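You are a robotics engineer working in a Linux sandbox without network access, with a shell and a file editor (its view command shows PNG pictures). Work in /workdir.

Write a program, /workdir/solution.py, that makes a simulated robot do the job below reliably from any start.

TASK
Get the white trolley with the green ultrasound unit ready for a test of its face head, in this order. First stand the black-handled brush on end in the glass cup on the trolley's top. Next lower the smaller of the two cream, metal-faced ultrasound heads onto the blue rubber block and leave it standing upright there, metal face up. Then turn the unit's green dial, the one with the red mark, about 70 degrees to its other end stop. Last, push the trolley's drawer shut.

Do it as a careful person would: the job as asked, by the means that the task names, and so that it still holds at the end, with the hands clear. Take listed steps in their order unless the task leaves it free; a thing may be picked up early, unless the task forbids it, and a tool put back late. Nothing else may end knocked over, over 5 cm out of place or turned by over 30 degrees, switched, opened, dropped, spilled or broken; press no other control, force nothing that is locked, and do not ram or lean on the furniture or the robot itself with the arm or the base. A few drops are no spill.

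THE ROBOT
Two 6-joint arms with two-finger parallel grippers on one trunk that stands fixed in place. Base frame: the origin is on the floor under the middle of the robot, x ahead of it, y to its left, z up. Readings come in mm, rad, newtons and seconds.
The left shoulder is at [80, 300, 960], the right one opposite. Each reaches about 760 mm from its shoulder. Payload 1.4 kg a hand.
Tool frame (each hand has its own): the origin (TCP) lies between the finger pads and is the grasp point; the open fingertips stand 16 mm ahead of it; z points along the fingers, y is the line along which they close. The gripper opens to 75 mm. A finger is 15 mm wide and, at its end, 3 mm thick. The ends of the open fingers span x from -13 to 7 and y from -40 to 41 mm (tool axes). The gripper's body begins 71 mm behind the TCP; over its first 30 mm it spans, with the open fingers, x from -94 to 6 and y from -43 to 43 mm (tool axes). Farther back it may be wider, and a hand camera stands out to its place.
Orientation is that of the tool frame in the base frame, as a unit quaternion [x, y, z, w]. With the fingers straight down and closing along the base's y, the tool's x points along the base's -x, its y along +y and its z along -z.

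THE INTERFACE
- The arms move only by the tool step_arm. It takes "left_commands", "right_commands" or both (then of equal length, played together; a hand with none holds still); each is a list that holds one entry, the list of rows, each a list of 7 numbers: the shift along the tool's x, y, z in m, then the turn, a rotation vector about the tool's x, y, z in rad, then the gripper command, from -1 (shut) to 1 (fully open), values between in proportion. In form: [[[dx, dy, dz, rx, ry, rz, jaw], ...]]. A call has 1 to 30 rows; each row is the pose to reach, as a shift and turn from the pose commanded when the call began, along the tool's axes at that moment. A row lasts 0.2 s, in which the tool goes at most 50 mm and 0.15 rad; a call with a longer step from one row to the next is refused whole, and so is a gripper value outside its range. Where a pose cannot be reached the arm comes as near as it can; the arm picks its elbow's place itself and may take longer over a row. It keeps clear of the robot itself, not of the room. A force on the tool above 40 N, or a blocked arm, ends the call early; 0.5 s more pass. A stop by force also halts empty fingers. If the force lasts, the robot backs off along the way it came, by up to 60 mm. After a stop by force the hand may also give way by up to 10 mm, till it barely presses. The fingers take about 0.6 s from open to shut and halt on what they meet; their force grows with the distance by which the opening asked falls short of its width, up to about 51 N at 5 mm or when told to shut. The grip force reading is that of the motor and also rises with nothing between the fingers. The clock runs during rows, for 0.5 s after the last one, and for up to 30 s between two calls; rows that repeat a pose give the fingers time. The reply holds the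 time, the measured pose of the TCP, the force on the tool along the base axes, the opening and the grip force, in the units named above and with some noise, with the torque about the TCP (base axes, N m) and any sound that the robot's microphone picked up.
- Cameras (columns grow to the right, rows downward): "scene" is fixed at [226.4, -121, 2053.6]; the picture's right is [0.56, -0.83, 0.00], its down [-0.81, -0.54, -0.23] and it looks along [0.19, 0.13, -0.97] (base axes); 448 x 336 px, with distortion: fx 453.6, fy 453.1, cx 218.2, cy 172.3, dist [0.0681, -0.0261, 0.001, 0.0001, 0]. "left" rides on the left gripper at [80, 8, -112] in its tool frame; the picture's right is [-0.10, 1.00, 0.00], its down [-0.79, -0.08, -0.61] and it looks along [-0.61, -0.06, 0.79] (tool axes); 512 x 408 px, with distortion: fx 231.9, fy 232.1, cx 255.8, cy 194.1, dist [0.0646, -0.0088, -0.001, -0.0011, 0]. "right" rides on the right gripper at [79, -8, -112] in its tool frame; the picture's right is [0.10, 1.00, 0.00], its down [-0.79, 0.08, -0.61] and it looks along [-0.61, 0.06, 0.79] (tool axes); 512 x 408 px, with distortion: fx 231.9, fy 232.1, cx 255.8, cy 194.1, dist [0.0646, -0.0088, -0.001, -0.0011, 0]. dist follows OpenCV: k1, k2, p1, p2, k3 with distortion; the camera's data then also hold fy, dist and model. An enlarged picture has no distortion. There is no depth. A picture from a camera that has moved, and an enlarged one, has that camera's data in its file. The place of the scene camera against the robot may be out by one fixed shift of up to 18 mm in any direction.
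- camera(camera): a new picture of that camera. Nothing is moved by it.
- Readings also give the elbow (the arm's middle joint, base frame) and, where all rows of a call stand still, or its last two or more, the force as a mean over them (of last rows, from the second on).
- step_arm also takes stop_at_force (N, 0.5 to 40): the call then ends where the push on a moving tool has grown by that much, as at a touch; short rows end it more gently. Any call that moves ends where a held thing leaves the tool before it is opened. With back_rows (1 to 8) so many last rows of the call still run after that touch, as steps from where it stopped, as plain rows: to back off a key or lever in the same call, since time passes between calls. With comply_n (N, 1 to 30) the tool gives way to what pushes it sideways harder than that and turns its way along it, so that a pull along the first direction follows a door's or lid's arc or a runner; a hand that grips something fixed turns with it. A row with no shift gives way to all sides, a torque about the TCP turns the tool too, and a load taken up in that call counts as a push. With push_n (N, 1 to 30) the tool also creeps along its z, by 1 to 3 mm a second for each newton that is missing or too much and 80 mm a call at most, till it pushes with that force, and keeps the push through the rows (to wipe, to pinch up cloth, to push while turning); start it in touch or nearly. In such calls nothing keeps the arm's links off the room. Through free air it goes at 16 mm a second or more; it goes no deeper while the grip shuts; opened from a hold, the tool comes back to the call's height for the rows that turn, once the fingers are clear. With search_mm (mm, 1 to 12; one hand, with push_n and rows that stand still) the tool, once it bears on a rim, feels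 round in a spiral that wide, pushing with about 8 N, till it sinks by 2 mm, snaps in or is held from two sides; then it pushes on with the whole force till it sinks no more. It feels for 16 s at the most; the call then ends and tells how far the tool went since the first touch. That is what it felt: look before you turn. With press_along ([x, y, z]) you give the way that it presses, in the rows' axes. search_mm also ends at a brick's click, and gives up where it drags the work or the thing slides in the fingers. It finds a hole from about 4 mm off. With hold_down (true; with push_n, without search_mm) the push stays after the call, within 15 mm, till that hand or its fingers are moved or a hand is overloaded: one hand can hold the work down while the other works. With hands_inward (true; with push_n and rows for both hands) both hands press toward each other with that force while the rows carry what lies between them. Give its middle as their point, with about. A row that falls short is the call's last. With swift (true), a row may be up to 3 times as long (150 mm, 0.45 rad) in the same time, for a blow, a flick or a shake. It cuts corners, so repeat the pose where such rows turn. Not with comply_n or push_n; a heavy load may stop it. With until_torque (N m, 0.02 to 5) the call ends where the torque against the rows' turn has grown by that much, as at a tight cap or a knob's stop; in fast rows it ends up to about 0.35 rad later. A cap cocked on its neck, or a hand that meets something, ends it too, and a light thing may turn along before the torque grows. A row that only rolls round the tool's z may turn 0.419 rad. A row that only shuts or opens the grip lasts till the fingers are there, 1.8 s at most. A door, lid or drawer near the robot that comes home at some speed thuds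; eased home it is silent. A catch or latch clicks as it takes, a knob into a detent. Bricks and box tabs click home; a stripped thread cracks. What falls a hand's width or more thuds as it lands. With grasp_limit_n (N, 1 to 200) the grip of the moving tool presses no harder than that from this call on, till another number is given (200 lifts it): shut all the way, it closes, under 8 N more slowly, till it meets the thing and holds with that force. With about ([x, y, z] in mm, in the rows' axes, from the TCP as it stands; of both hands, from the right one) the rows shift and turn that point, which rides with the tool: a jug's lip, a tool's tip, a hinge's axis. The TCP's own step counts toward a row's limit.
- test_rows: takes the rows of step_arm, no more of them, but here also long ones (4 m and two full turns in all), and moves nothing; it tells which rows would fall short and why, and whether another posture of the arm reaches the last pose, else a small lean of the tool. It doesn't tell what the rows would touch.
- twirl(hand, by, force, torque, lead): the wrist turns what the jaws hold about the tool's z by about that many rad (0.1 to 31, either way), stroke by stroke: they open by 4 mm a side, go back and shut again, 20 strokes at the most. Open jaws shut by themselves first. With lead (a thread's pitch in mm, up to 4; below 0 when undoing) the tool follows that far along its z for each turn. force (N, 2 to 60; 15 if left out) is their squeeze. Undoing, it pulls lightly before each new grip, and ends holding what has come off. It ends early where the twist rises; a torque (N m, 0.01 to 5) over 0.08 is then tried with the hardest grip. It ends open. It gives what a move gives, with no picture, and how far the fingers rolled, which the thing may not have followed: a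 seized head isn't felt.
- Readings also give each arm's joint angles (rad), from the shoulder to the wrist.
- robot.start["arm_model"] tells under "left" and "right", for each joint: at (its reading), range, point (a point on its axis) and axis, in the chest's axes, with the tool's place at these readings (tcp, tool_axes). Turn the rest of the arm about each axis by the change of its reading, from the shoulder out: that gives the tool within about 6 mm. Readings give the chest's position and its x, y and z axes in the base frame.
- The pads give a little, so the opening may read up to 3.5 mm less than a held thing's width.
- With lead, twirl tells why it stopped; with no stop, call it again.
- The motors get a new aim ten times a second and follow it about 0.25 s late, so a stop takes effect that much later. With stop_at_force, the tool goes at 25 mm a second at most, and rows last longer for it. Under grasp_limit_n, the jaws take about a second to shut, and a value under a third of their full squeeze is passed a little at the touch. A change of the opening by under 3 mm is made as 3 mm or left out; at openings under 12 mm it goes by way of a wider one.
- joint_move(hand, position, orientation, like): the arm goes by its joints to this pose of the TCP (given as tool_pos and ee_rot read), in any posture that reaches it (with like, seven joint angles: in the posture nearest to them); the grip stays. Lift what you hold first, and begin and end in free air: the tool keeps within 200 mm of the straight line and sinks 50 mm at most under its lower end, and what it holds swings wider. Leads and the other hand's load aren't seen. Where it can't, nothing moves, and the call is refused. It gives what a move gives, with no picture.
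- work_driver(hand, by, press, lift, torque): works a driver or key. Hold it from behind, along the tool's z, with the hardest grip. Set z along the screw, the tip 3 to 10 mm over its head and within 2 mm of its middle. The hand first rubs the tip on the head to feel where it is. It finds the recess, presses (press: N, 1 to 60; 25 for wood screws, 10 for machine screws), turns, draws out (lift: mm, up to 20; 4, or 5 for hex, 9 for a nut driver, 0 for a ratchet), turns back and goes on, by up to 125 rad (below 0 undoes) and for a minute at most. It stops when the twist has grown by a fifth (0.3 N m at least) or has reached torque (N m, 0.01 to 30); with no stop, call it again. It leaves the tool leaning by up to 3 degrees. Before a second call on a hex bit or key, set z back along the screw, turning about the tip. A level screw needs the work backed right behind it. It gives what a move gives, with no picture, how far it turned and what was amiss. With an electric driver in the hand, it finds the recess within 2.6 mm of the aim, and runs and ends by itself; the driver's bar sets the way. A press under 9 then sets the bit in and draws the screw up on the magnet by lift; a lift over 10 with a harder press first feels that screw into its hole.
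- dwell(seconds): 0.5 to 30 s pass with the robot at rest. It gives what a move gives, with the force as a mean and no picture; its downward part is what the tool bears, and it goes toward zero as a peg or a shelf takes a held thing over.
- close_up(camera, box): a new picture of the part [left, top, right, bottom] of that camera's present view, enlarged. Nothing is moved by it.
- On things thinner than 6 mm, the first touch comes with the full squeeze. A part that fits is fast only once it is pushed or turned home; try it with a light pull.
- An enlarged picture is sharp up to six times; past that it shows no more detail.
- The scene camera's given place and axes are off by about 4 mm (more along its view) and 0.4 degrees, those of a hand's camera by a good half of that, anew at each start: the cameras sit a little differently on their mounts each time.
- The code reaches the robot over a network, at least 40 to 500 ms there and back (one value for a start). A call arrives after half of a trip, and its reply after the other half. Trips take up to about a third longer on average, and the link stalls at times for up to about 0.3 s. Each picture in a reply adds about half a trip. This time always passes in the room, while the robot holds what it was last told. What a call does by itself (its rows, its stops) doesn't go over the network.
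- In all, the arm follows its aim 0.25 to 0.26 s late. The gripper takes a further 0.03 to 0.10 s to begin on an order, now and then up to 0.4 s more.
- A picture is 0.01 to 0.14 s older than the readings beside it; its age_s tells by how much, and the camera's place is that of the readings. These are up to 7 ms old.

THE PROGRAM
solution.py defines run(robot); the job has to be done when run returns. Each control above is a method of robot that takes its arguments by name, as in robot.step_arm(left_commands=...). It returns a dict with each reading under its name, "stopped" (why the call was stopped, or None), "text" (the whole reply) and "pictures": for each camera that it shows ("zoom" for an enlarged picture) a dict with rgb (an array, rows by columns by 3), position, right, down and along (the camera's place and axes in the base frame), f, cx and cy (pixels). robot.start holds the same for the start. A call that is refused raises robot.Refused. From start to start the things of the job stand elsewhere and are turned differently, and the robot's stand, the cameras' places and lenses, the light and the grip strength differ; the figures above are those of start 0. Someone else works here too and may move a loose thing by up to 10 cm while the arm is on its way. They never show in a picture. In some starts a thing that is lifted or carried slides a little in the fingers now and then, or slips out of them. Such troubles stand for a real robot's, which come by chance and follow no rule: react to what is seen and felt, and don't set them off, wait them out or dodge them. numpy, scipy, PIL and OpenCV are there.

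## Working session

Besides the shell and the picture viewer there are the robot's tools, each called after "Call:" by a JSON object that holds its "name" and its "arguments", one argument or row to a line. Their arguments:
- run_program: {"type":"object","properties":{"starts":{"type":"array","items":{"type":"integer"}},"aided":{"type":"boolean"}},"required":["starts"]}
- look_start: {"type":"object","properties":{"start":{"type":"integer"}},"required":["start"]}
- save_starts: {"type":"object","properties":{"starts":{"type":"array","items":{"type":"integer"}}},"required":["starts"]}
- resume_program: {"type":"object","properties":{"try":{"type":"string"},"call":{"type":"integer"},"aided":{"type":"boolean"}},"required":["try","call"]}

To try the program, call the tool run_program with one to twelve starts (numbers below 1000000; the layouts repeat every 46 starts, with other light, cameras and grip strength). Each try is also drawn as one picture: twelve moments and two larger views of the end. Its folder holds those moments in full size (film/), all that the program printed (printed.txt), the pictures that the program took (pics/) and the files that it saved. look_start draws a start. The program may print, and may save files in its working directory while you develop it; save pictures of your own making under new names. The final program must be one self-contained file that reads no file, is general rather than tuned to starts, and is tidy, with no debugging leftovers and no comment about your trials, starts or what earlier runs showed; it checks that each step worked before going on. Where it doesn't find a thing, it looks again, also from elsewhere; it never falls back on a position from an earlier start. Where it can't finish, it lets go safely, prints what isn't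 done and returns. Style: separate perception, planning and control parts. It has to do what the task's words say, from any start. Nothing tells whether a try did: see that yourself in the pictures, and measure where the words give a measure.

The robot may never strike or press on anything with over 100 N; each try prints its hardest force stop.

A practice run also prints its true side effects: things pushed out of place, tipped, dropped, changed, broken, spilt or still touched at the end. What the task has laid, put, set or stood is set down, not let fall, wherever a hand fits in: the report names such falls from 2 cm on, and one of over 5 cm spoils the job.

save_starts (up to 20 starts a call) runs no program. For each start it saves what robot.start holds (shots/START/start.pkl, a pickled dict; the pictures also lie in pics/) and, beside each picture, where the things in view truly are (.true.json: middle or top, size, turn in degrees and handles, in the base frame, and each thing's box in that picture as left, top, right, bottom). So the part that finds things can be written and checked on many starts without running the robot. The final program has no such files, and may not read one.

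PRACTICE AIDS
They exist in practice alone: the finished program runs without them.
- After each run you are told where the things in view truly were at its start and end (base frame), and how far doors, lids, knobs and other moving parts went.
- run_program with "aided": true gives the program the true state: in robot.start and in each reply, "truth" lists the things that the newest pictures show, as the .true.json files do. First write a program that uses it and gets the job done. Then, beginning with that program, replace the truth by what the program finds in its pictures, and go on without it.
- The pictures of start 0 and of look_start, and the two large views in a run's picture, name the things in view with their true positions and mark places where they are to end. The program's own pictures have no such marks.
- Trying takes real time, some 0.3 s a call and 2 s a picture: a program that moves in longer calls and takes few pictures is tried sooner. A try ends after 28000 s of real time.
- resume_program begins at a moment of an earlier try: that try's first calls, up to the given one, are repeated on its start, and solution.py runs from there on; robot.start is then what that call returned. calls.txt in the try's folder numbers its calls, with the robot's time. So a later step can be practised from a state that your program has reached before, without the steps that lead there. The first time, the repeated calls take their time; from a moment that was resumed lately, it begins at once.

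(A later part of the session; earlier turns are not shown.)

Call:
{"name": "run_program", "arguments": {
  "starts": [172,200,201,202,203,204,205,206,207,208,209,210],
  "aided": true
}}

```text
start 172: the program ran to its end; ended at 275 s after 146 calls; force stops 0; side effects: none; picture: runs/027_start172/film.png
truly, at the start (base frame, mm): mask brush middle [557.0, -93.0, 770.0], turned 120.0 degrees; stick cup middle [477.0, 251.0, 810.0], turned -135.0 degrees; face ultrasound head middle [378.0, 81.0, 834.0], turned -135.0 degrees; test block middle [410.0, 170.0, 783.0], turned -135.0 degrees; ultrasound unit head dial middle [660.0, -146.0, 853.0], turned to 0.0 degrees (shut 0.0, open 70.0); white trolley drawer middle [505.0, -61.0, 671.0], slid to 100.0 (shut 0.0, open 270.0); lip wands box middle [548.0, 315.0, 796.0], turned -45.0 degrees; ultrasound unit power button middle [479.0, 48.0, 857.0], slid to -0.0 (shut 0.0, open 2.0); eye shield middle [426.0, 103.0, 654.0], turned -49.0 degrees; ultrasound unit start button middle [578.0, -51.0, 857.0], slid to -0.0 (shut 0.0, open 2.0); body ultrasound head middle [598.0, 194.0, 1106.0], turned -135.0 degrees; gel pad sachet middle [556.0, -120.0, 651.0], turned -42.0 degrees; eye shield middle [379.0, 53.0, 654.0], turned -41.0 degrees; gel pad sachet middle [624.0, -188.0, 651.0], turned -42.0 degrees; gel pad sachet middle [489.0, -53.0, 651.0], turned -46.0 degrees; ultrasound unit middle [672.0, 42.0, 979.0], turned -45.0 degrees
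truly, at the end (base frame, mm): mask brush middle [493.0, 263.0, 850.0], turned 24.0 degrees; stick cup middle [478.0, 251.0, 810.0], turned -135.0 degrees; face ultrasound head middle [409.0, 171.0, 870.0], turned -150.0 degrees; test block middle [410.0, 170.0, 783.0], turned -135.0 degrees; ultrasound unit head dial middle [660.0, -146.0, 853.0], turned to 70.0 degrees (shut 0.0, open 70.0); white trolley drawer middle [576.0, 10.0, 671.0], slid to 0.0 (shut 0.0, open 270.0); lip wands box middle [548.0, 315.0, 796.0], turned -45.0 degrees; body ultrasound head middle [598.0, 194.0, 1106.0], turned -135.0 degrees
truly, parts that move: ultrasound unit head dial turns from 0 (shut) to 70 (open) degrees: 0 at the start, 0 to 70 on the way, 70 at the end; white trolley drawer slides from 0 (shut) to 270 (open) mm: 100 at the start, 0 to 100 on the way, 0 at the end; ultrasound unit power button slides from 0 (shut) to 2 (open) mm: -0 at the start, -0 to -0 on the way, -0 at the end; ultrasound unit start button slides from 0 (shut) to 2 (open) mm: -0 at the start, -0 to -0 on the way, -0 at the end
The job is done.
calls 146 pics 65 471s

start 200: the program ran to its end; ended at 346 s after 158 calls; force stops 0; side effects: none; picture: runs/027_start200/film.png
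truly, at the start (base frame, mm): mask brush middle [647.0, 325.0, 770.0], turned 0.0 degrees; stick cup middle [351.0, 517.0, 810.0], turned 151.0 degrees; face ultrasound head middle [410.0, 325.0, 834.0], turned -90.0 degrees; test block middle [370.0, 410.0, 783.0], turned -90.0 degrees; ultrasound unit head dial middle [770.0, 364.0, 853.0], turned to 0.0 degrees (shut 0.0, open 70.0); white trolley drawer middle [600.0, 314.0, 671.0], slid to 100.0 (shut 0.0, open 270.0); ultrasound unit power button middle [505.0, 373.0, 857.0], slid to -0.0 (shut 0.0, open 2.0); eye shield middle [431.0, 306.0, 654.0], turned 4.0 degrees; eye shield middle [429.0, 374.0, 654.0], turned -4.0 degrees; lip wands box middle [365.0, 610.0, 796.0], turned 0.0 degrees; ultrasound unit start button middle [645.0, 373.0, 857.0], slid to -0.0 (shut 0.0, open 2.0); gel pad sachet middle [584.0, 309.0, 651.0], turned -1.0 degrees; ultrasound unit middle [645.0, 505.0, 979.0], turned 0.0 degrees; body ultrasound head middle [485.0, 560.0, 1106.0], turned -90.0 degrees; skin prep bottle middle [355.0, 425.0, 481.0], turned -42.0 degrees; gel pad sachet middle [679.0, 308.0, 651.0], turned 3.0 degrees
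truly, at the end (base frame, mm): mask brush middle [337.0, 527.0, 848.0], turned -36.0 degrees; stick cup middle [351.0, 517.0, 810.0], turned 151.0 degrees; face ultrasound head middle [375.0, 411.0, 870.0], turned -105.0 degrees; test block middle [370.0, 410.0, 783.0], turned -90.0 degrees; ultrasound unit head dial middle [770.0, 364.0, 853.0], turned to 69.7 degrees (shut 0.0, open 70.0); white trolley drawer middle [600.0, 414.0, 671.0], slid to -0.0 (shut 0.0, open 270.0); body ultrasound head middle [485.0, 560.0, 1106.0], turned -90.0 degrees; ultrasound unit power button middle [505.0, 373.0, 857.0], slid to -0.0 (shut 0.0, open 2.0); lip wands box middle [365.0, 610.0, 796.0], turned 0.0 degrees; ultrasound unit middle [645.0, 505.0, 979.0], turned 0.0 degrees; ultrasound unit start button middle [645.0, 373.0, 857.0], slid to -0.0 (shut 0.0, open 2.0); eye shield middle [431.0, 418.0, 654.0], turned 4.0 degrees; eye shield middle [429.0, 485.0, 654.0], turned -4.0 degrees
truly, parts that move: ultrasound unit head dial turns from 0 (shut) to 70 (open) degrees: 0 at the start, 0 to 70 on the way, 69.7 at the end; white trolley drawer slides from 0 (shut) to 270 (open) mm: 100 at the start, -0 to 100 on the way, -0 at the end; ultrasound unit power button slides from 0 (shut) to 2 (open) mm: -0 at the start, -0 to -0 on the way, -0 at the end; ultrasound unit start button slides from 0 (shut) to 2 (open) mm: -0 at the start, -0 to -0 on the way, -0 at the end
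The job is done.
calls 158 pics 69 539s

start 201: the program ran to its end; ended at 246 s after 125 calls; force stops 0; side effects: none; picture: runs/027_start201/film.png
truly, at the start (base frame, mm): mask brush middle [543.0, -81.0, 770.0], turned 126.0 degrees; stick cup middle [491.0, 238.0, 810.0], turned -27.0 degrees; face ultrasound head middle [378.0, 81.0, 834.0], turned -135.0 degrees; test block middle [410.0, 170.0, 783.0], turned -135.0 degrees; ultrasound unit head dial middle [660.0, -146.0, 853.0], turned to 0.0 degrees (shut 0.0, open 70.0); white trolley drawer middle [505.0, -61.0, 671.0], slid to 100.0 (shut 0.0, open 270.0); lip wands box middle [548.0, 315.0, 796.0], turned -45.0 degrees; ultrasound unit power button middle [479.0, 48.0, 857.0], slid to -0.0 (shut 0.0, open 2.0); eye shield middle [426.0, 103.0, 654.0], turned -49.0 degrees; ultrasound unit start button middle [578.0, -51.0, 857.0], slid to -0.0 (shut 0.0, open 2.0); ultrasound unit cord middle [687.0, 326.0, 763.0]; body ultrasound head middle [598.0, 194.0, 1106.0], turned -135.0 degrees; gel pad sachet middle [556.0, -120.0, 651.0], turned -42.0 degrees; eye shield middle [379.0, 53.0, 654.0], turned -41.0 degrees; gel pad sachet middle [624.0, -188.0, 651.0], turned -42.0 degrees; gel pad sachet middle [489.0, -53.0, 651.0], turned -46.0 degrees
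truly, at the end (base frame, mm): mask brush middle [509.0, 246.0, 851.0], turned 40.0 degrees; stick cup middle [492.0, 238.0, 810.0], turned -27.0 degrees; face ultrasound head middle [410.0, 166.0, 870.0], turned -150.0 degrees; test block middle [410.0, 170.0, 783.0], turned -135.0 degrees; ultrasound unit head dial middle [660.0, -146.0, 853.0], turned to 70.0 degrees (shut 0.0, open 70.0); white trolley drawer middle [576.0, 10.0, 671.0], slid to 0.0 (shut 0.0, open 270.0); lip wands box middle [548.0, 315.0, 796.0], turned -45.0 degrees; body ultrasound head middle [598.0, 194.0, 1106.0], turned -135.0 degrees
truly, parts that move: ultrasound unit head dial turns from 0 (shut) to 70 (open) degrees: 0 at the start, 0 to 70 on the way, 70 at the end; white trolley drawer slides from 0 (shut) to 270 (open) mm: 100 at the start, 0 to 100 on the way, 0 at the end; ultrasound unit power button slides from 0 (shut) to 2 (open) mm: -0 at the start, -0 to -0 on the way, -0 at the end; ultrasound unit start button slides from 0 (shut) to 2 (open) mm: -0 at the start, -0 to -0 on the way, -0 at the end
The job is done.
calls 125 pics 60 419s

start 202: the program ran to its end; ended at 254 s after 148 calls; force stops 0; side effects: none; picture: runs/027_start202/film.png
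truly, at the start (base frame, mm): mask brush middle [580.0, -98.0, 770.0], turned 127.0 degrees; stick cup middle [548.0, 180.0, 810.0], turned -135.0 degrees; face ultrasound head middle [449.0, 11.0, 834.0], turned -135.0 degrees; test block middle [481.0, 99.0, 783.0], turned -135.0 degrees; ultrasound unit head dial middle [731.0, -217.0, 853.0], turned to 0.0 degrees (shut 0.0, open 70.0); white trolley drawer middle [576.0, -131.0, 671.0], slid to 100.0 (shut 0.0, open 270.0); lip wands box middle [619.0, 244.0, 796.0], turned -45.0 degrees; ultrasound unit power button middle [550.0, -23.0, 857.0], slid to -0.0 (shut 0.0, open 2.0); gel pad sachet middle [560.0, -124.0, 651.0], turned -46.0 degrees; gel pad sachet middle [627.0, -191.0, 651.0], turned -42.0 degrees; eye shield middle [497.0, 32.0, 654.0], turned -49.0 degrees; eye shield middle [450.0, -18.0, 654.0], turned -41.0 degrees; ultrasound unit cord middle [758.0, 255.0, 763.0]; gel pad sachet middle [695.0, -259.0, 651.0], turned -42.0 degrees; body ultrasound head middle [668.0, 124.0, 1106.0], turned -135.0 degrees; ultrasound unit middle [742.0, -28.0, 979.0], turned -45.0 degrees
truly, at the end (base frame, mm): mask brush middle [565.0, 190.0, 850.0], turned 23.0 degrees; stick cup middle [548.0, 180.0, 810.0], turned -135.0 degrees; face ultrasound head middle [484.0, 97.0, 870.0], turned -150.0 degrees; test block middle [481.0, 99.0, 783.0], turned -135.0 degrees; ultrasound unit head dial middle [731.0, -217.0, 853.0], turned to 70.0 degrees (shut 0.0, open 70.0); white trolley drawer middle [646.0, -61.0, 671.0], slid to 0.0 (shut 0.0, open 270.0); lip wands box middle [619.0, 244.0, 796.0], turned -45.0 degrees
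truly, parts that move: ultrasound unit head dial turns from 0 (shut) to 70 (open) degrees: 0 at the start, 0 to 70 on the way, 70 at the end; white trolley drawer slides from 0 (shut) to 270 (open) mm: 100 at the start, 0 to 100 on the way, 0 at the end; ultrasound unit power button slides from 0 (shut) to 2 (open) mm: -0 at the start, -0 to -0 on the way, -0 at the end; ultrasound unit start button slides from 0 (shut) to 2 (open) mm: -0 at the start, -0 to -0 on the way, -0 at the end
Setback: the brush is not where it was
The job is done.
calls 148 pics 76 448s

start 203: the program ran to its end; ended at 1154 s after 383 calls; force stops 0; side effects: face head tipped; picture: runs/027_start203/film.png
truly, at the start (base frame, mm): mask brush middle [697.0, 275.0, 770.0], turned 0.0 degrees; stick cup middle [410.0, 465.0, 810.0], turned -90.0 degrees; face ultrasound head middle [542.0, 278.0, 834.0], turned 23.0 degrees; test block middle [420.0, 360.0, 783.0], turned -90.0 degrees; ultrasound unit head dial middle [820.0, 314.0, 853.0], turned to 0.0 degrees (shut 0.0, open 70.0); white trolley drawer middle [650.0, 264.0, 671.0], slid to 100.0 (shut 0.0, open 270.0); ultrasound unit power button middle [555.0, 323.0, 857.0], slid to -0.0 (shut 0.0, open 2.0); eye shield middle [479.0, 324.0, 654.0], turned -4.0 degrees; lip wands box middle [415.0, 560.0, 796.0], turned 0.0 degrees; eye shield middle [481.0, 256.0, 654.0], turned 4.0 degrees; ultrasound unit start button middle [695.0, 323.0, 857.0], slid to -0.0 (shut 0.0, open 2.0); body ultrasound head middle [535.0, 510.0, 1106.0], turned -90.0 degrees; gel pad sachet middle [634.0, 259.0, 651.0], turned -1.0 degrees; gel pad sachet middle [635.0, 394.0, 651.0], turned -1.0 degrees; ultrasound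 unit middle [695.0, 455.0, 979.0], turned 0.0 degrees; skin prep bottle middle [405.0, 375.0, 481.0], turned -42.0 degrees
truly, at the end (base frame, mm): mask brush middle [383.0, 482.0, 847.0], turned -22.0 degrees; stick cup middle [400.0, 477.0, 810.0], turned -80.0 degrees; face ultrasound head middle [462.0, 419.0, 812.0], turned -168.0 degrees; test block middle [420.0, 360.0, 783.0], turned -90.0 degrees; ultrasound unit head dial middle [820.0, 314.0, 853.0], turned to 0.0 degrees (shut 0.0, open 70.0); white trolley drawer middle [650.0, 166.0, 671.0], slid to 198.3 (shut 0.0, open 270.0); body ultrasound head middle [535.0, 510.0, 1106.0], turned -90.0 degrees; lip wands box middle [415.0, 560.0, 796.0], turned 0.0 degrees; ultrasound unit power button middle [555.0, 323.0, 857.0], slid to -0.0 (shut 0.0, open 2.0)
truly, parts that move: ultrasound unit head dial turns from 0 (shut) to 70 (open) degrees: 0 at the start, 0 to 0 on the way, 0 at the end; white trolley drawer slides from 0 (shut) to 270 (open) mm: 100 at the start, 100 to 198.3 on the way, 198.3 at the end; ultrasound unit power button slides from 0 (shut) to 2 (open) mm: -0 at the start, -0 to -0 on the way, -0 at the end; ultrasound unit start button slides from 0 (shut) to 2 (open) mm: -0 at the start, -0 to -0 on the way, -0 at the end
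Setback: the left arm was stopped: a pose was out of its reach
Setback: the head is out of reach
Setback: the head is out of reach
Setback: the head is not where it was
Stopped: the head was not found. Not done: set the face head on the block; turn the dial; shut the drawer; see that it all still holds
calls 382 pics 224 1743s

start 204: the program ran to its end; ended at 299 s after 150 calls; force stops 0; side effects: none; picture: runs/027_start204/film.png
truly, at the start (base frame, mm): mask brush middle [586.0, -198.0, 770.0], turned 147.0 degrees; stick cup middle [477.0, 180.0, 810.0], turned -135.0 degrees; face ultrasound head middle [426.0, -23.0, 834.0], turned 128.0 degrees; test block middle [410.0, 99.0, 783.0], turned -135.0 degrees; ultrasound unit head dial middle [660.0, -217.0, 853.0], turned to 0.0 degrees (shut 0.0, open 70.0); white trolley drawer middle [505.0, -131.0, 671.0], slid to 100.0 (shut 0.0, open 270.0); lip wands box middle [548.0, 244.0, 796.0], turned -45.0 degrees; ultrasound unit start button middle [578.0, -122.0, 857.0], slid to -0.0 (shut 0.0, open 2.0); ultrasound unit power button middle [479.0, -23.0, 857.0], slid to -0.0 (shut 0.0, open 2.0); gel pad sachet middle [556.0, -191.0, 651.0], turned -42.0 degrees; gel pad sachet middle [489.0, -124.0, 651.0], turned -46.0 degrees; ultrasound unit cord middle [687.0, 255.0, 763.0]; gel pad sachet middle [624.0, -259.0, 651.0], turned -42.0 degrees; eye shield middle [426.0, 32.0, 654.0], turned -49.0 degrees; body ultrasound head middle [598.0, 124.0, 1106.0], turned -135.0 degrees; eye shield middle [379.0, -18.0, 654.0], turned -41.0 degrees
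truly, at the end (base frame, mm): mask brush middle [489.0, 196.0, 849.0], turned 57.0 degrees; stick cup middle [477.0, 181.0, 810.0], turned -135.0 degrees; face ultrasound head middle [408.0, 101.0, 870.0], turned 98.0 degrees; test block middle [410.0, 99.0, 783.0], turned -135.0 degrees; ultrasound unit head dial middle [660.0, -217.0, 853.0], turned to 70.0 degrees (shut 0.0, open 70.0); white trolley drawer middle [576.0, -61.0, 671.0], slid to 0.0 (shut 0.0, open 270.0); lip wands box middle [548.0, 244.0, 796.0], turned -45.0 degrees
truly, parts that move: ultrasound unit head dial turns from 0 (shut) to 70 (open) degrees: 0 at the start, 0 to 70 on the way, 70 at the end; white trolley drawer slides from 0 (shut) to 270 (open) mm: 100 at the start, 0 to 100 on the way, 0 at the end; ultrasound unit start button slides from 0 (shut) to 2 (open) mm: -0 at the start, -0 to -0 on the way, -0 at the end; ultrasound unit power button slides from 0 (shut) to 2 (open) mm: -0 at the start, -0 to -0 on the way, -0 at the end
The job is done.
calls 150 pics 72 501s

start 205: the program ran to its end; ended at 288 s after 123 calls; force stops 0; side effects: none; picture: runs/027_start205/film.png
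truly, at the start (base frame, mm): mask brush middle [599.0, -144.0, 770.0], turned 132.0 degrees; stick cup middle [499.0, 252.0, 810.0], turned -132.0 degrees; face ultrasound head middle [382.0, 69.0, 834.0], turned 134.0 degrees; test block middle [423.0, 180.0, 783.0], turned 42.0 degrees; ultrasound unit head dial middle [660.0, -146.0, 853.0], turned to 0.0 degrees (shut 0.0, open 70.0); white trolley drawer middle [505.0, -61.0, 671.0], slid to 100.0 (shut 0.0, open 270.0); lip wands box middle [548.0, 315.0, 796.0], turned -45.0 degrees; ultrasound unit power button middle [479.0, 48.0, 857.0], slid to -0.0 (shut 0.0, open 2.0); eye shield middle [426.0, 103.0, 654.0], turned -49.0 degrees; ultrasound unit start button middle [578.0, -51.0, 857.0], slid to -0.0 (shut 0.0, open 2.0); ultrasound unit cord middle [687.0, 326.0, 763.0]; body ultrasound head middle [598.0, 194.0, 1106.0], turned -135.0 degrees; gel pad sachet middle [556.0, -120.0, 651.0], turned -42.0 degrees; eye shield middle [379.0, 53.0, 654.0], turned -41.0 degrees; gel pad sachet middle [624.0, -188.0, 651.0], turned -42.0 degrees; gel pad sachet middle [489.0, -53.0, 651.0], turned -46.0 degrees
truly, at the end (base frame, mm): mask brush middle [506.0, 270.0, 849.0], turned 69.0 degrees; stick cup middle [499.0, 252.0, 810.0], turned -133.0 degrees; face ultrasound head middle [424.0, 180.0, 870.0], turned 134.0 degrees; test block middle [423.0, 180.0, 783.0], turned 42.0 degrees; ultrasound unit head dial middle [660.0, -146.0, 853.0], turned to 70.0 degrees (shut 0.0, open 70.0); white trolley drawer middle [576.0, 10.0, 671.0], slid to 0.0 (shut 0.0, open 270.0); lip wands box middle [548.0, 315.0, 796.0], turned -45.0 degrees; body ultrasound head middle [598.0, 194.0, 1106.0], turned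 -135.0 degrees
truly, parts that move: ultrasound unit head dial turns from 0 (shut) to 70 (open) degrees: 0 at the start, 0 to 70 on the way, 70 at the end; white trolley drawer slides from 0 (shut) to 270 (open) mm: 100 at the start, 0 to 100 on the way, 0 at the end; ultrasound unit power button slides from 0 (shut) to 2 (open) mm: -0 at the start, -0 to -0 on the way, -0 at the end; ultrasound unit start button slides from 0 (shut) to 2 (open) mm: -0 at the start, -0 to -0 on the way, -0 at the end
The job is done.
calls 123 pics 60 465s

start 206: the program ran to its end; ended at 248 s after 127 calls; force stops 0; side effects: none; picture: runs/027_start206/film.png
truly, at the start (base frame, mm): mask brush middle [546.0, -87.0, 770.0], turned -45.0 degrees; stick cup middle [491.0, 255.0, 810.0], turned -140.0 degrees; face ultrasound head middle [378.0, 81.0, 834.0], turned -135.0 degrees; test block middle [410.0, 170.0, 783.0], turned -135.0 degrees; white trolley drawer middle [505.0, -61.0, 671.0], slid to 100.0 (shut 0.0, open 270.0); lip wands box middle [548.0, 315.0, 796.0], turned -45.0 degrees; ultrasound unit start button middle [578.0, -51.0, 857.0], slid to -0.0 (shut 0.0, open 2.0); eye shield middle [426.0, 103.0, 654.0], turned -49.0 degrees; ultrasound unit cord middle [687.0, 326.0, 763.0]; body ultrasound head middle [598.0, 194.0, 1106.0], turned -135.0 degrees; gel pad sachet middle [556.0, -120.0, 651.0], turned -42.0 degrees; eye shield middle [379.0, 53.0, 654.0], turned -41.0 degrees; gel pad sachet middle [624.0, -188.0, 651.0], turned -42.0 degrees; gel pad sachet middle [489.0, -53.0, 651.0], turned -46.0 degrees; ultrasound unit middle [672.0, 42.0, 979.0], turned -45.0 degrees; gel pad sachet middle [586.0, 41.0, 651.0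], turned -46.0 degrees
truly, at the end (base frame, mm): mask brush middle [480.0, 273.0, 854.0], turned 127.0 degrees; stick cup middle [491.0, 255.0, 810.0], turned -140.0 degrees; face ultrasound head middle [413.0, 165.0, 870.0], turned -150.0 degrees; test block middle [410.0, 170.0, 783.0], turned -135.0 degrees; white trolley drawer middle [576.0, 10.0, 671.0], slid to 0.0 (shut 0.0, open 270.0); lip wands box middle [548.0, 315.0, 796.0], turned -45.0 degrees; body ultrasound head middle [598.0, 194.0, 1106.0], turned -135.0 degrees
truly, parts that move: white trolley drawer slides from 0 (shut) to 270 (open) mm: 100 at the start, 0 to 100 on the way, 0 at the end; ultrasound unit start button slides from 0 (shut) to 2 (open) mm: -0 at the start, -0 to -0 on the way, -0 at the end; ultrasound unit head dial turns from 0 (shut) to 70 (open) degrees: 0 at the start, 0 to 70 on the way, 70 at the end; ultrasound unit power button slides from 0 (shut) to 2 (open) mm: -0 at the start, -0 to -0 on the way, -0 at the end
The job is done.
calls 127 pics 63 434s

start 207: the program ran to its end; ended at 230 s after 127 calls; force stops 0; side effects: none; picture: runs/027_start207/film.png
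truly, at the start (base frame, mm): mask brush middle [481.0, -29.0, 770.0], turned -49.0 degrees; stick cup middle [487.0, 233.0, 810.0], turned -47.0 degrees; face ultrasound head middle [378.0, 81.0, 834.0], turned -135.0 degrees; test block middle [410.0, 170.0, 783.0], turned -135.0 degrees; ultrasound unit head dial middle [660.0, -146.0, 853.0], turned to 0.0 degrees (shut 0.0, open 70.0); white trolley drawer middle [505.0, -61.0, 671.0], slid to 100.0 (shut 0.0, open 270.0); lip wands box middle [548.0, 315.0, 796.0], turned -45.0 degrees; ultrasound unit power button middle [479.0, 48.0, 857.0], slid to -0.0 (shut 0.0, open 2.0); ultrasound unit start button middle [578.0, -51.0, 857.0], slid to -0.0 (shut 0.0, open 2.0); eye shield middle [426.0, 103.0, 654.0], turned -49.0 degrees; ultrasound unit cord middle [687.0, 326.0, 763.0]; body ultrasound head middle [598.0, 194.0, 1106.0], turned -135.0 degrees; gel pad sachet middle [556.0, -120.0, 651.0], turned -42.0 degrees; eye shield middle [379.0, 53.0, 654.0], turned -41.0 degrees; gel pad sachet middle [624.0, -188.0, 651.0], turned -42.0 degrees; gel pad sachet middle [489.0, -53.0, 651.0], turned -46.0 degrees
truly, at the end (base frame, mm): mask brush middle [502.0, 244.0, 849.0], turned 39.0 degrees; stick cup middle [487.0, 233.0, 810.0], turned -47.0 degrees; face ultrasound head middle [409.0, 169.0, 870.0], turned -150.0 degrees; test block middle [410.0, 170.0, 783.0], turned -135.0 degrees; ultrasound unit head dial middle [660.0, -146.0, 853.0], turned to 70.0 degrees (shut 0.0, open 70.0); white trolley drawer middle [576.0, 10.0, 671.0], slid to 0.0 (shut 0.0, open 270.0); lip wands box middle [548.0, 315.0, 796.0], turned -45.0 degrees; body ultrasound head middle [598.0, 194.0, 1106.0],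 turned -135.0 degrees
truly, parts that move: ultrasound unit head dial turns from 0 (shut) to 70 (open) degrees: 0 at the start, 0 to 70 on the way, 70 at the end; white trolley drawer slides from 0 (shut) to 270 (open) mm: 100 at the start, 0 to 100 on the way, 0 at the end; ultrasound unit power button slides from 0 (shut) to 2 (open) mm: -0 at the start, -0 to -0 on the way, -0 at the end; ultrasound unit start button slides from 0 (shut) to 2 (open) mm: -0 at the start, -0 to -0 on the way, -0 at the end
The job is done.
calls 127 pics 65 394s

start 208: the program ran to its end; ended at 360 s after 155 calls; force stops 0; side effects: none; picture: runs/027_start208/film.png
truly, at the start (base frame, mm): mask brush middle [640.0, 275.0, 770.0], turned 6.0 degrees; stick cup middle [425.0, 459.0, 810.0], turned 180.0 degrees; face ultrasound head middle [460.0, 275.0, 834.0], turned -90.0 degrees; test block middle [420.0, 360.0, 783.0], turned -90.0 degrees; ultrasound unit head dial middle [820.0, 314.0, 853.0], turned to 0.0 degrees (shut 0.0, open 70.0); white trolley drawer middle [650.0, 264.0, 671.0], slid to 100.0 (shut 0.0, open 270.0); ultrasound unit power button middle [555.0, 323.0, 857.0], slid to -0.0 (shut 0.0, open 2.0); eye shield middle [479.0, 324.0, 654.0], turned -4.0 degrees; eye shield middle [481.0, 256.0, 654.0], turned 4.0 degrees; lip wands box middle [415.0, 560.0, 796.0], turned 0.0 degrees; eye shield middle [480.0, 396.0, 654.0], turned 3.0 degrees; ultrasound unit start button middle [695.0, 323.0, 857.0], slid to -0.0 (shut 0.0, open 2.0); body ultrasound head middle [535.0, 510.0, 1106.0], turned -90.0 degrees; gel pad sachet middle [634.0, 259.0, 651.0], turned -1.0 degrees; gel pad sachet middle [635.0, 394.0, 651.0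], turned -1.0 degrees; ultrasound unit middle [695.0, 455.0, 979.0], turned 0.0 degrees
truly, at the end (base frame, mm): mask brush middle [410.0, 467.0, 848.0], turned -34.0 degrees; stick cup middle [425.0, 459.0, 810.0], turned 180.0 degrees; face ultrasound head middle [423.0, 357.0, 870.0], turned -90.0 degrees; test block middle [420.0, 360.0, 783.0], turned -90.0 degrees; ultrasound unit head dial middle [820.0, 314.0, 853.0], turned to 70.0 degrees (shut 0.0, open 70.0); white trolley drawer middle [650.0, 364.0, 671.0], slid to -0.0 (shut 0.0, open 270.0); body ultrasound head middle [535.0, 510.0, 1106.0], turned -90.0 degrees; lip wands box middle [415.0, 560.0, 796.0], turned 0.0 degrees; ultrasound unit power button middle [555.0, 323.0, 857.0], slid to -0.0 (shut 0.0, open 2.0)
truly, parts that move: ultrasound unit head dial turns from 0 (shut) to 70 (open) degrees: 0 at the start, 0 to 70 on the way, 70 at the end; white trolley drawer slides from 0 (shut) to 270 (open) mm: 100 at the start, -0 to 100 on the way, -0 at the end; ultrasound unit power button slides from 0 (shut) to 2 (open) mm: -0 at the start, -0 to -0 on the way, -0 at the end; ultrasound unit start button slides from 0 (shut) to 2 (open) mm: -0 at the start, -0 to -0 on the way, -0 at the end
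The job is done.
calls 155 pics 71 587s

start 209: the program ran to its end; ended at 238 s after 125 calls; force stops 0; side effects: none; picture: runs/027_start209/film.png
truly, at the start (base frame, mm): mask brush middle [499.0, -32.0, 770.0], turned -41.0 degrees; stick cup middle [477.0, 251.0, 810.0], turned -135.0 degrees; face ultrasound head middle [378.0, 81.0, 834.0], turned -135.0 degrees; test block middle [410.0, 170.0, 783.0], turned -135.0 degrees; ultrasound unit head dial middle [660.0, -146.0, 853.0], turned to 0.0 degrees (shut 0.0, open 70.0); white trolley drawer middle [505.0, -61.0, 671.0], slid to 100.0 (shut 0.0, open 270.0); lip wands box middle [548.0, 315.0, 796.0], turned -45.0 degrees; ultrasound unit power button middle [479.0, 48.0, 857.0], slid to -0.0 (shut 0.0, open 2.0); eye shield middle [426.0, 103.0, 654.0], turned -49.0 degrees; ultrasound unit start button middle [578.0, -51.0, 857.0], slid to -0.0 (shut 0.0, open 2.0); ultrasound unit cord middle [687.0, 326.0, 763.0]; body ultrasound head middle [598.0, 194.0, 1106.0], turned -135.0 degrees; gel pad sachet middle [556.0, -120.0, 651.0], turned -42.0 degrees; eye shield middle [379.0, 53.0, 654.0], turned -41.0 degrees; gel pad sachet middle [624.0, -188.0, 651.0], turned -42.0 degrees; gel pad sachet middle [489.0, -53.0, 651.0], turned -46.0 degrees
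truly, at the end (base frame, mm): mask brush middle [493.0, 261.0, 849.0], turned 34.0 degrees; stick cup middle [478.0, 251.0, 810.0], turned -135.0 degrees; face ultrasound head middle [412.0, 168.0, 870.0], turned -150.0 degrees; test block middle [410.0, 170.0, 783.0], turned -135.0 degrees; ultrasound unit head dial middle [660.0, -146.0, 853.0], turned to 70.0 degrees (shut 0.0, open 70.0); white trolley drawer middle [576.0, 10.0, 671.0], slid to 0.0 (shut 0.0, open 270.0); lip wands box middle [548.0, 315.0, 796.0], turned -45.0 degrees; body ultrasound head middle [598.0, 194.0, 1106.0], turned -135.0 degrees
truly, parts that move: ultrasound unit head dial turns from 0 (shut) to 70 (open) degrees: 0 at the start, 0 to 70 on the way, 70 at the end; white trolley drawer slides from 0 (shut) to 270 (open) mm: 100 at the start, 0 to 100 on the way, 0 at the end; ultrasound unit power button slides from 0 (shut) to 2 (open) mm: -0 at the start, -0 to -0 on the way, -0 at the end; ultrasound unit start button slides from 0 (shut) to 2 (open) mm: -0 at the start, -0 to -0 on the way, -0 at the end
The job is done.
calls 125 pics 63 405s

start 210: the program ran to its end; ended at 225 s after 125 calls; force stops 0; side effects: none; picture: runs/027_start210/film.png
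truly, at the start (base frame, mm): mask brush middle [582.0, -145.0, 770.0], turned -46.0 degrees; stick cup middle [496.0, 239.0, 810.0], turned 96.0 degrees; face ultrasound head middle [444.0, 21.0, 834.0], turned 40.0 degrees; test block middle [410.0, 170.0, 783.0], turned -135.0 degrees; ultrasound unit head dial middle [660.0, -146.0, 853.0], turned to 0.0 degrees (shut 0.0, open 70.0); white trolley drawer middle [505.0, -61.0, 671.0], slid to 100.0 (shut 0.0, open 270.0); lip wands box middle [548.0, 315.0, 796.0], turned -45.0 degrees; eye shield middle [426.0, 103.0, 654.0], turned -49.0 degrees; ultrasound unit start button middle [578.0, -51.0, 857.0], slid to -0.0 (shut 0.0, open 2.0); body ultrasound head middle [598.0, 194.0, 1106.0], turned -135.0 degrees; gel pad sachet middle [556.0, -120.0, 651.0], turned -42.0 degrees; eye shield middle [379.0, 53.0, 654.0], turned -41.0 degrees; gel pad sachet middle [624.0, -188.0, 651.0], turned -42.0 degrees; gel pad sachet middle [489.0, -53.0, 651.0], turned -46.0 degrees; ultrasound unit middle [672.0, 42.0, 979.0], turned -45.0 degrees; gel pad sachet middle [586.0, 41.0, 651.0], turned -46.0 degrees
truly, at the end (base frame, mm): mask brush middle [512.0, 250.0, 851.0], turned 41.0 degrees; stick cup middle [497.0, 239.0, 810.0], turned 96.0 degrees; face ultrasound head middle [412.0, 165.0, 870.0], turned 25.0 degrees; test block middle [410.0, 170.0, 783.0], turned -135.0 degrees; ultrasound unit head dial middle [660.0, -146.0, 853.0], turned to 69.8 degrees (shut 0.0, open 70.0); white trolley drawer middle [576.0, 10.0, 671.0], slid to 0.0 (shut 0.0, open 270.0); lip wands box middle [548.0, 315.0, 796.0], turned -45.0 degrees; body ultrasound head middle [598.0, 194.0, 1106.0], turned -135.0 degrees
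truly, parts that move: ultrasound unit head dial turns from 0 (shut) to 70 (open) degrees: 0 at the start, 0 to 70 on the way, 69.8 at the end; white trolley drawer slides from 0 (shut) to 270 (open) mm: 100 at the start, 0 to 100 on the way, 0 at the end; ultrasound unit start button slides from 0 (shut) to 2 (open) mm: -0 at the start, -0 to -0 on the way, -0 at the end; ultrasound unit power button slides from 0 (shut) to 2 (open) mm: -0 at the start, -0 to -0 on the way, -0 at the end
The job is done.
calls 125 pics 63 410s
```

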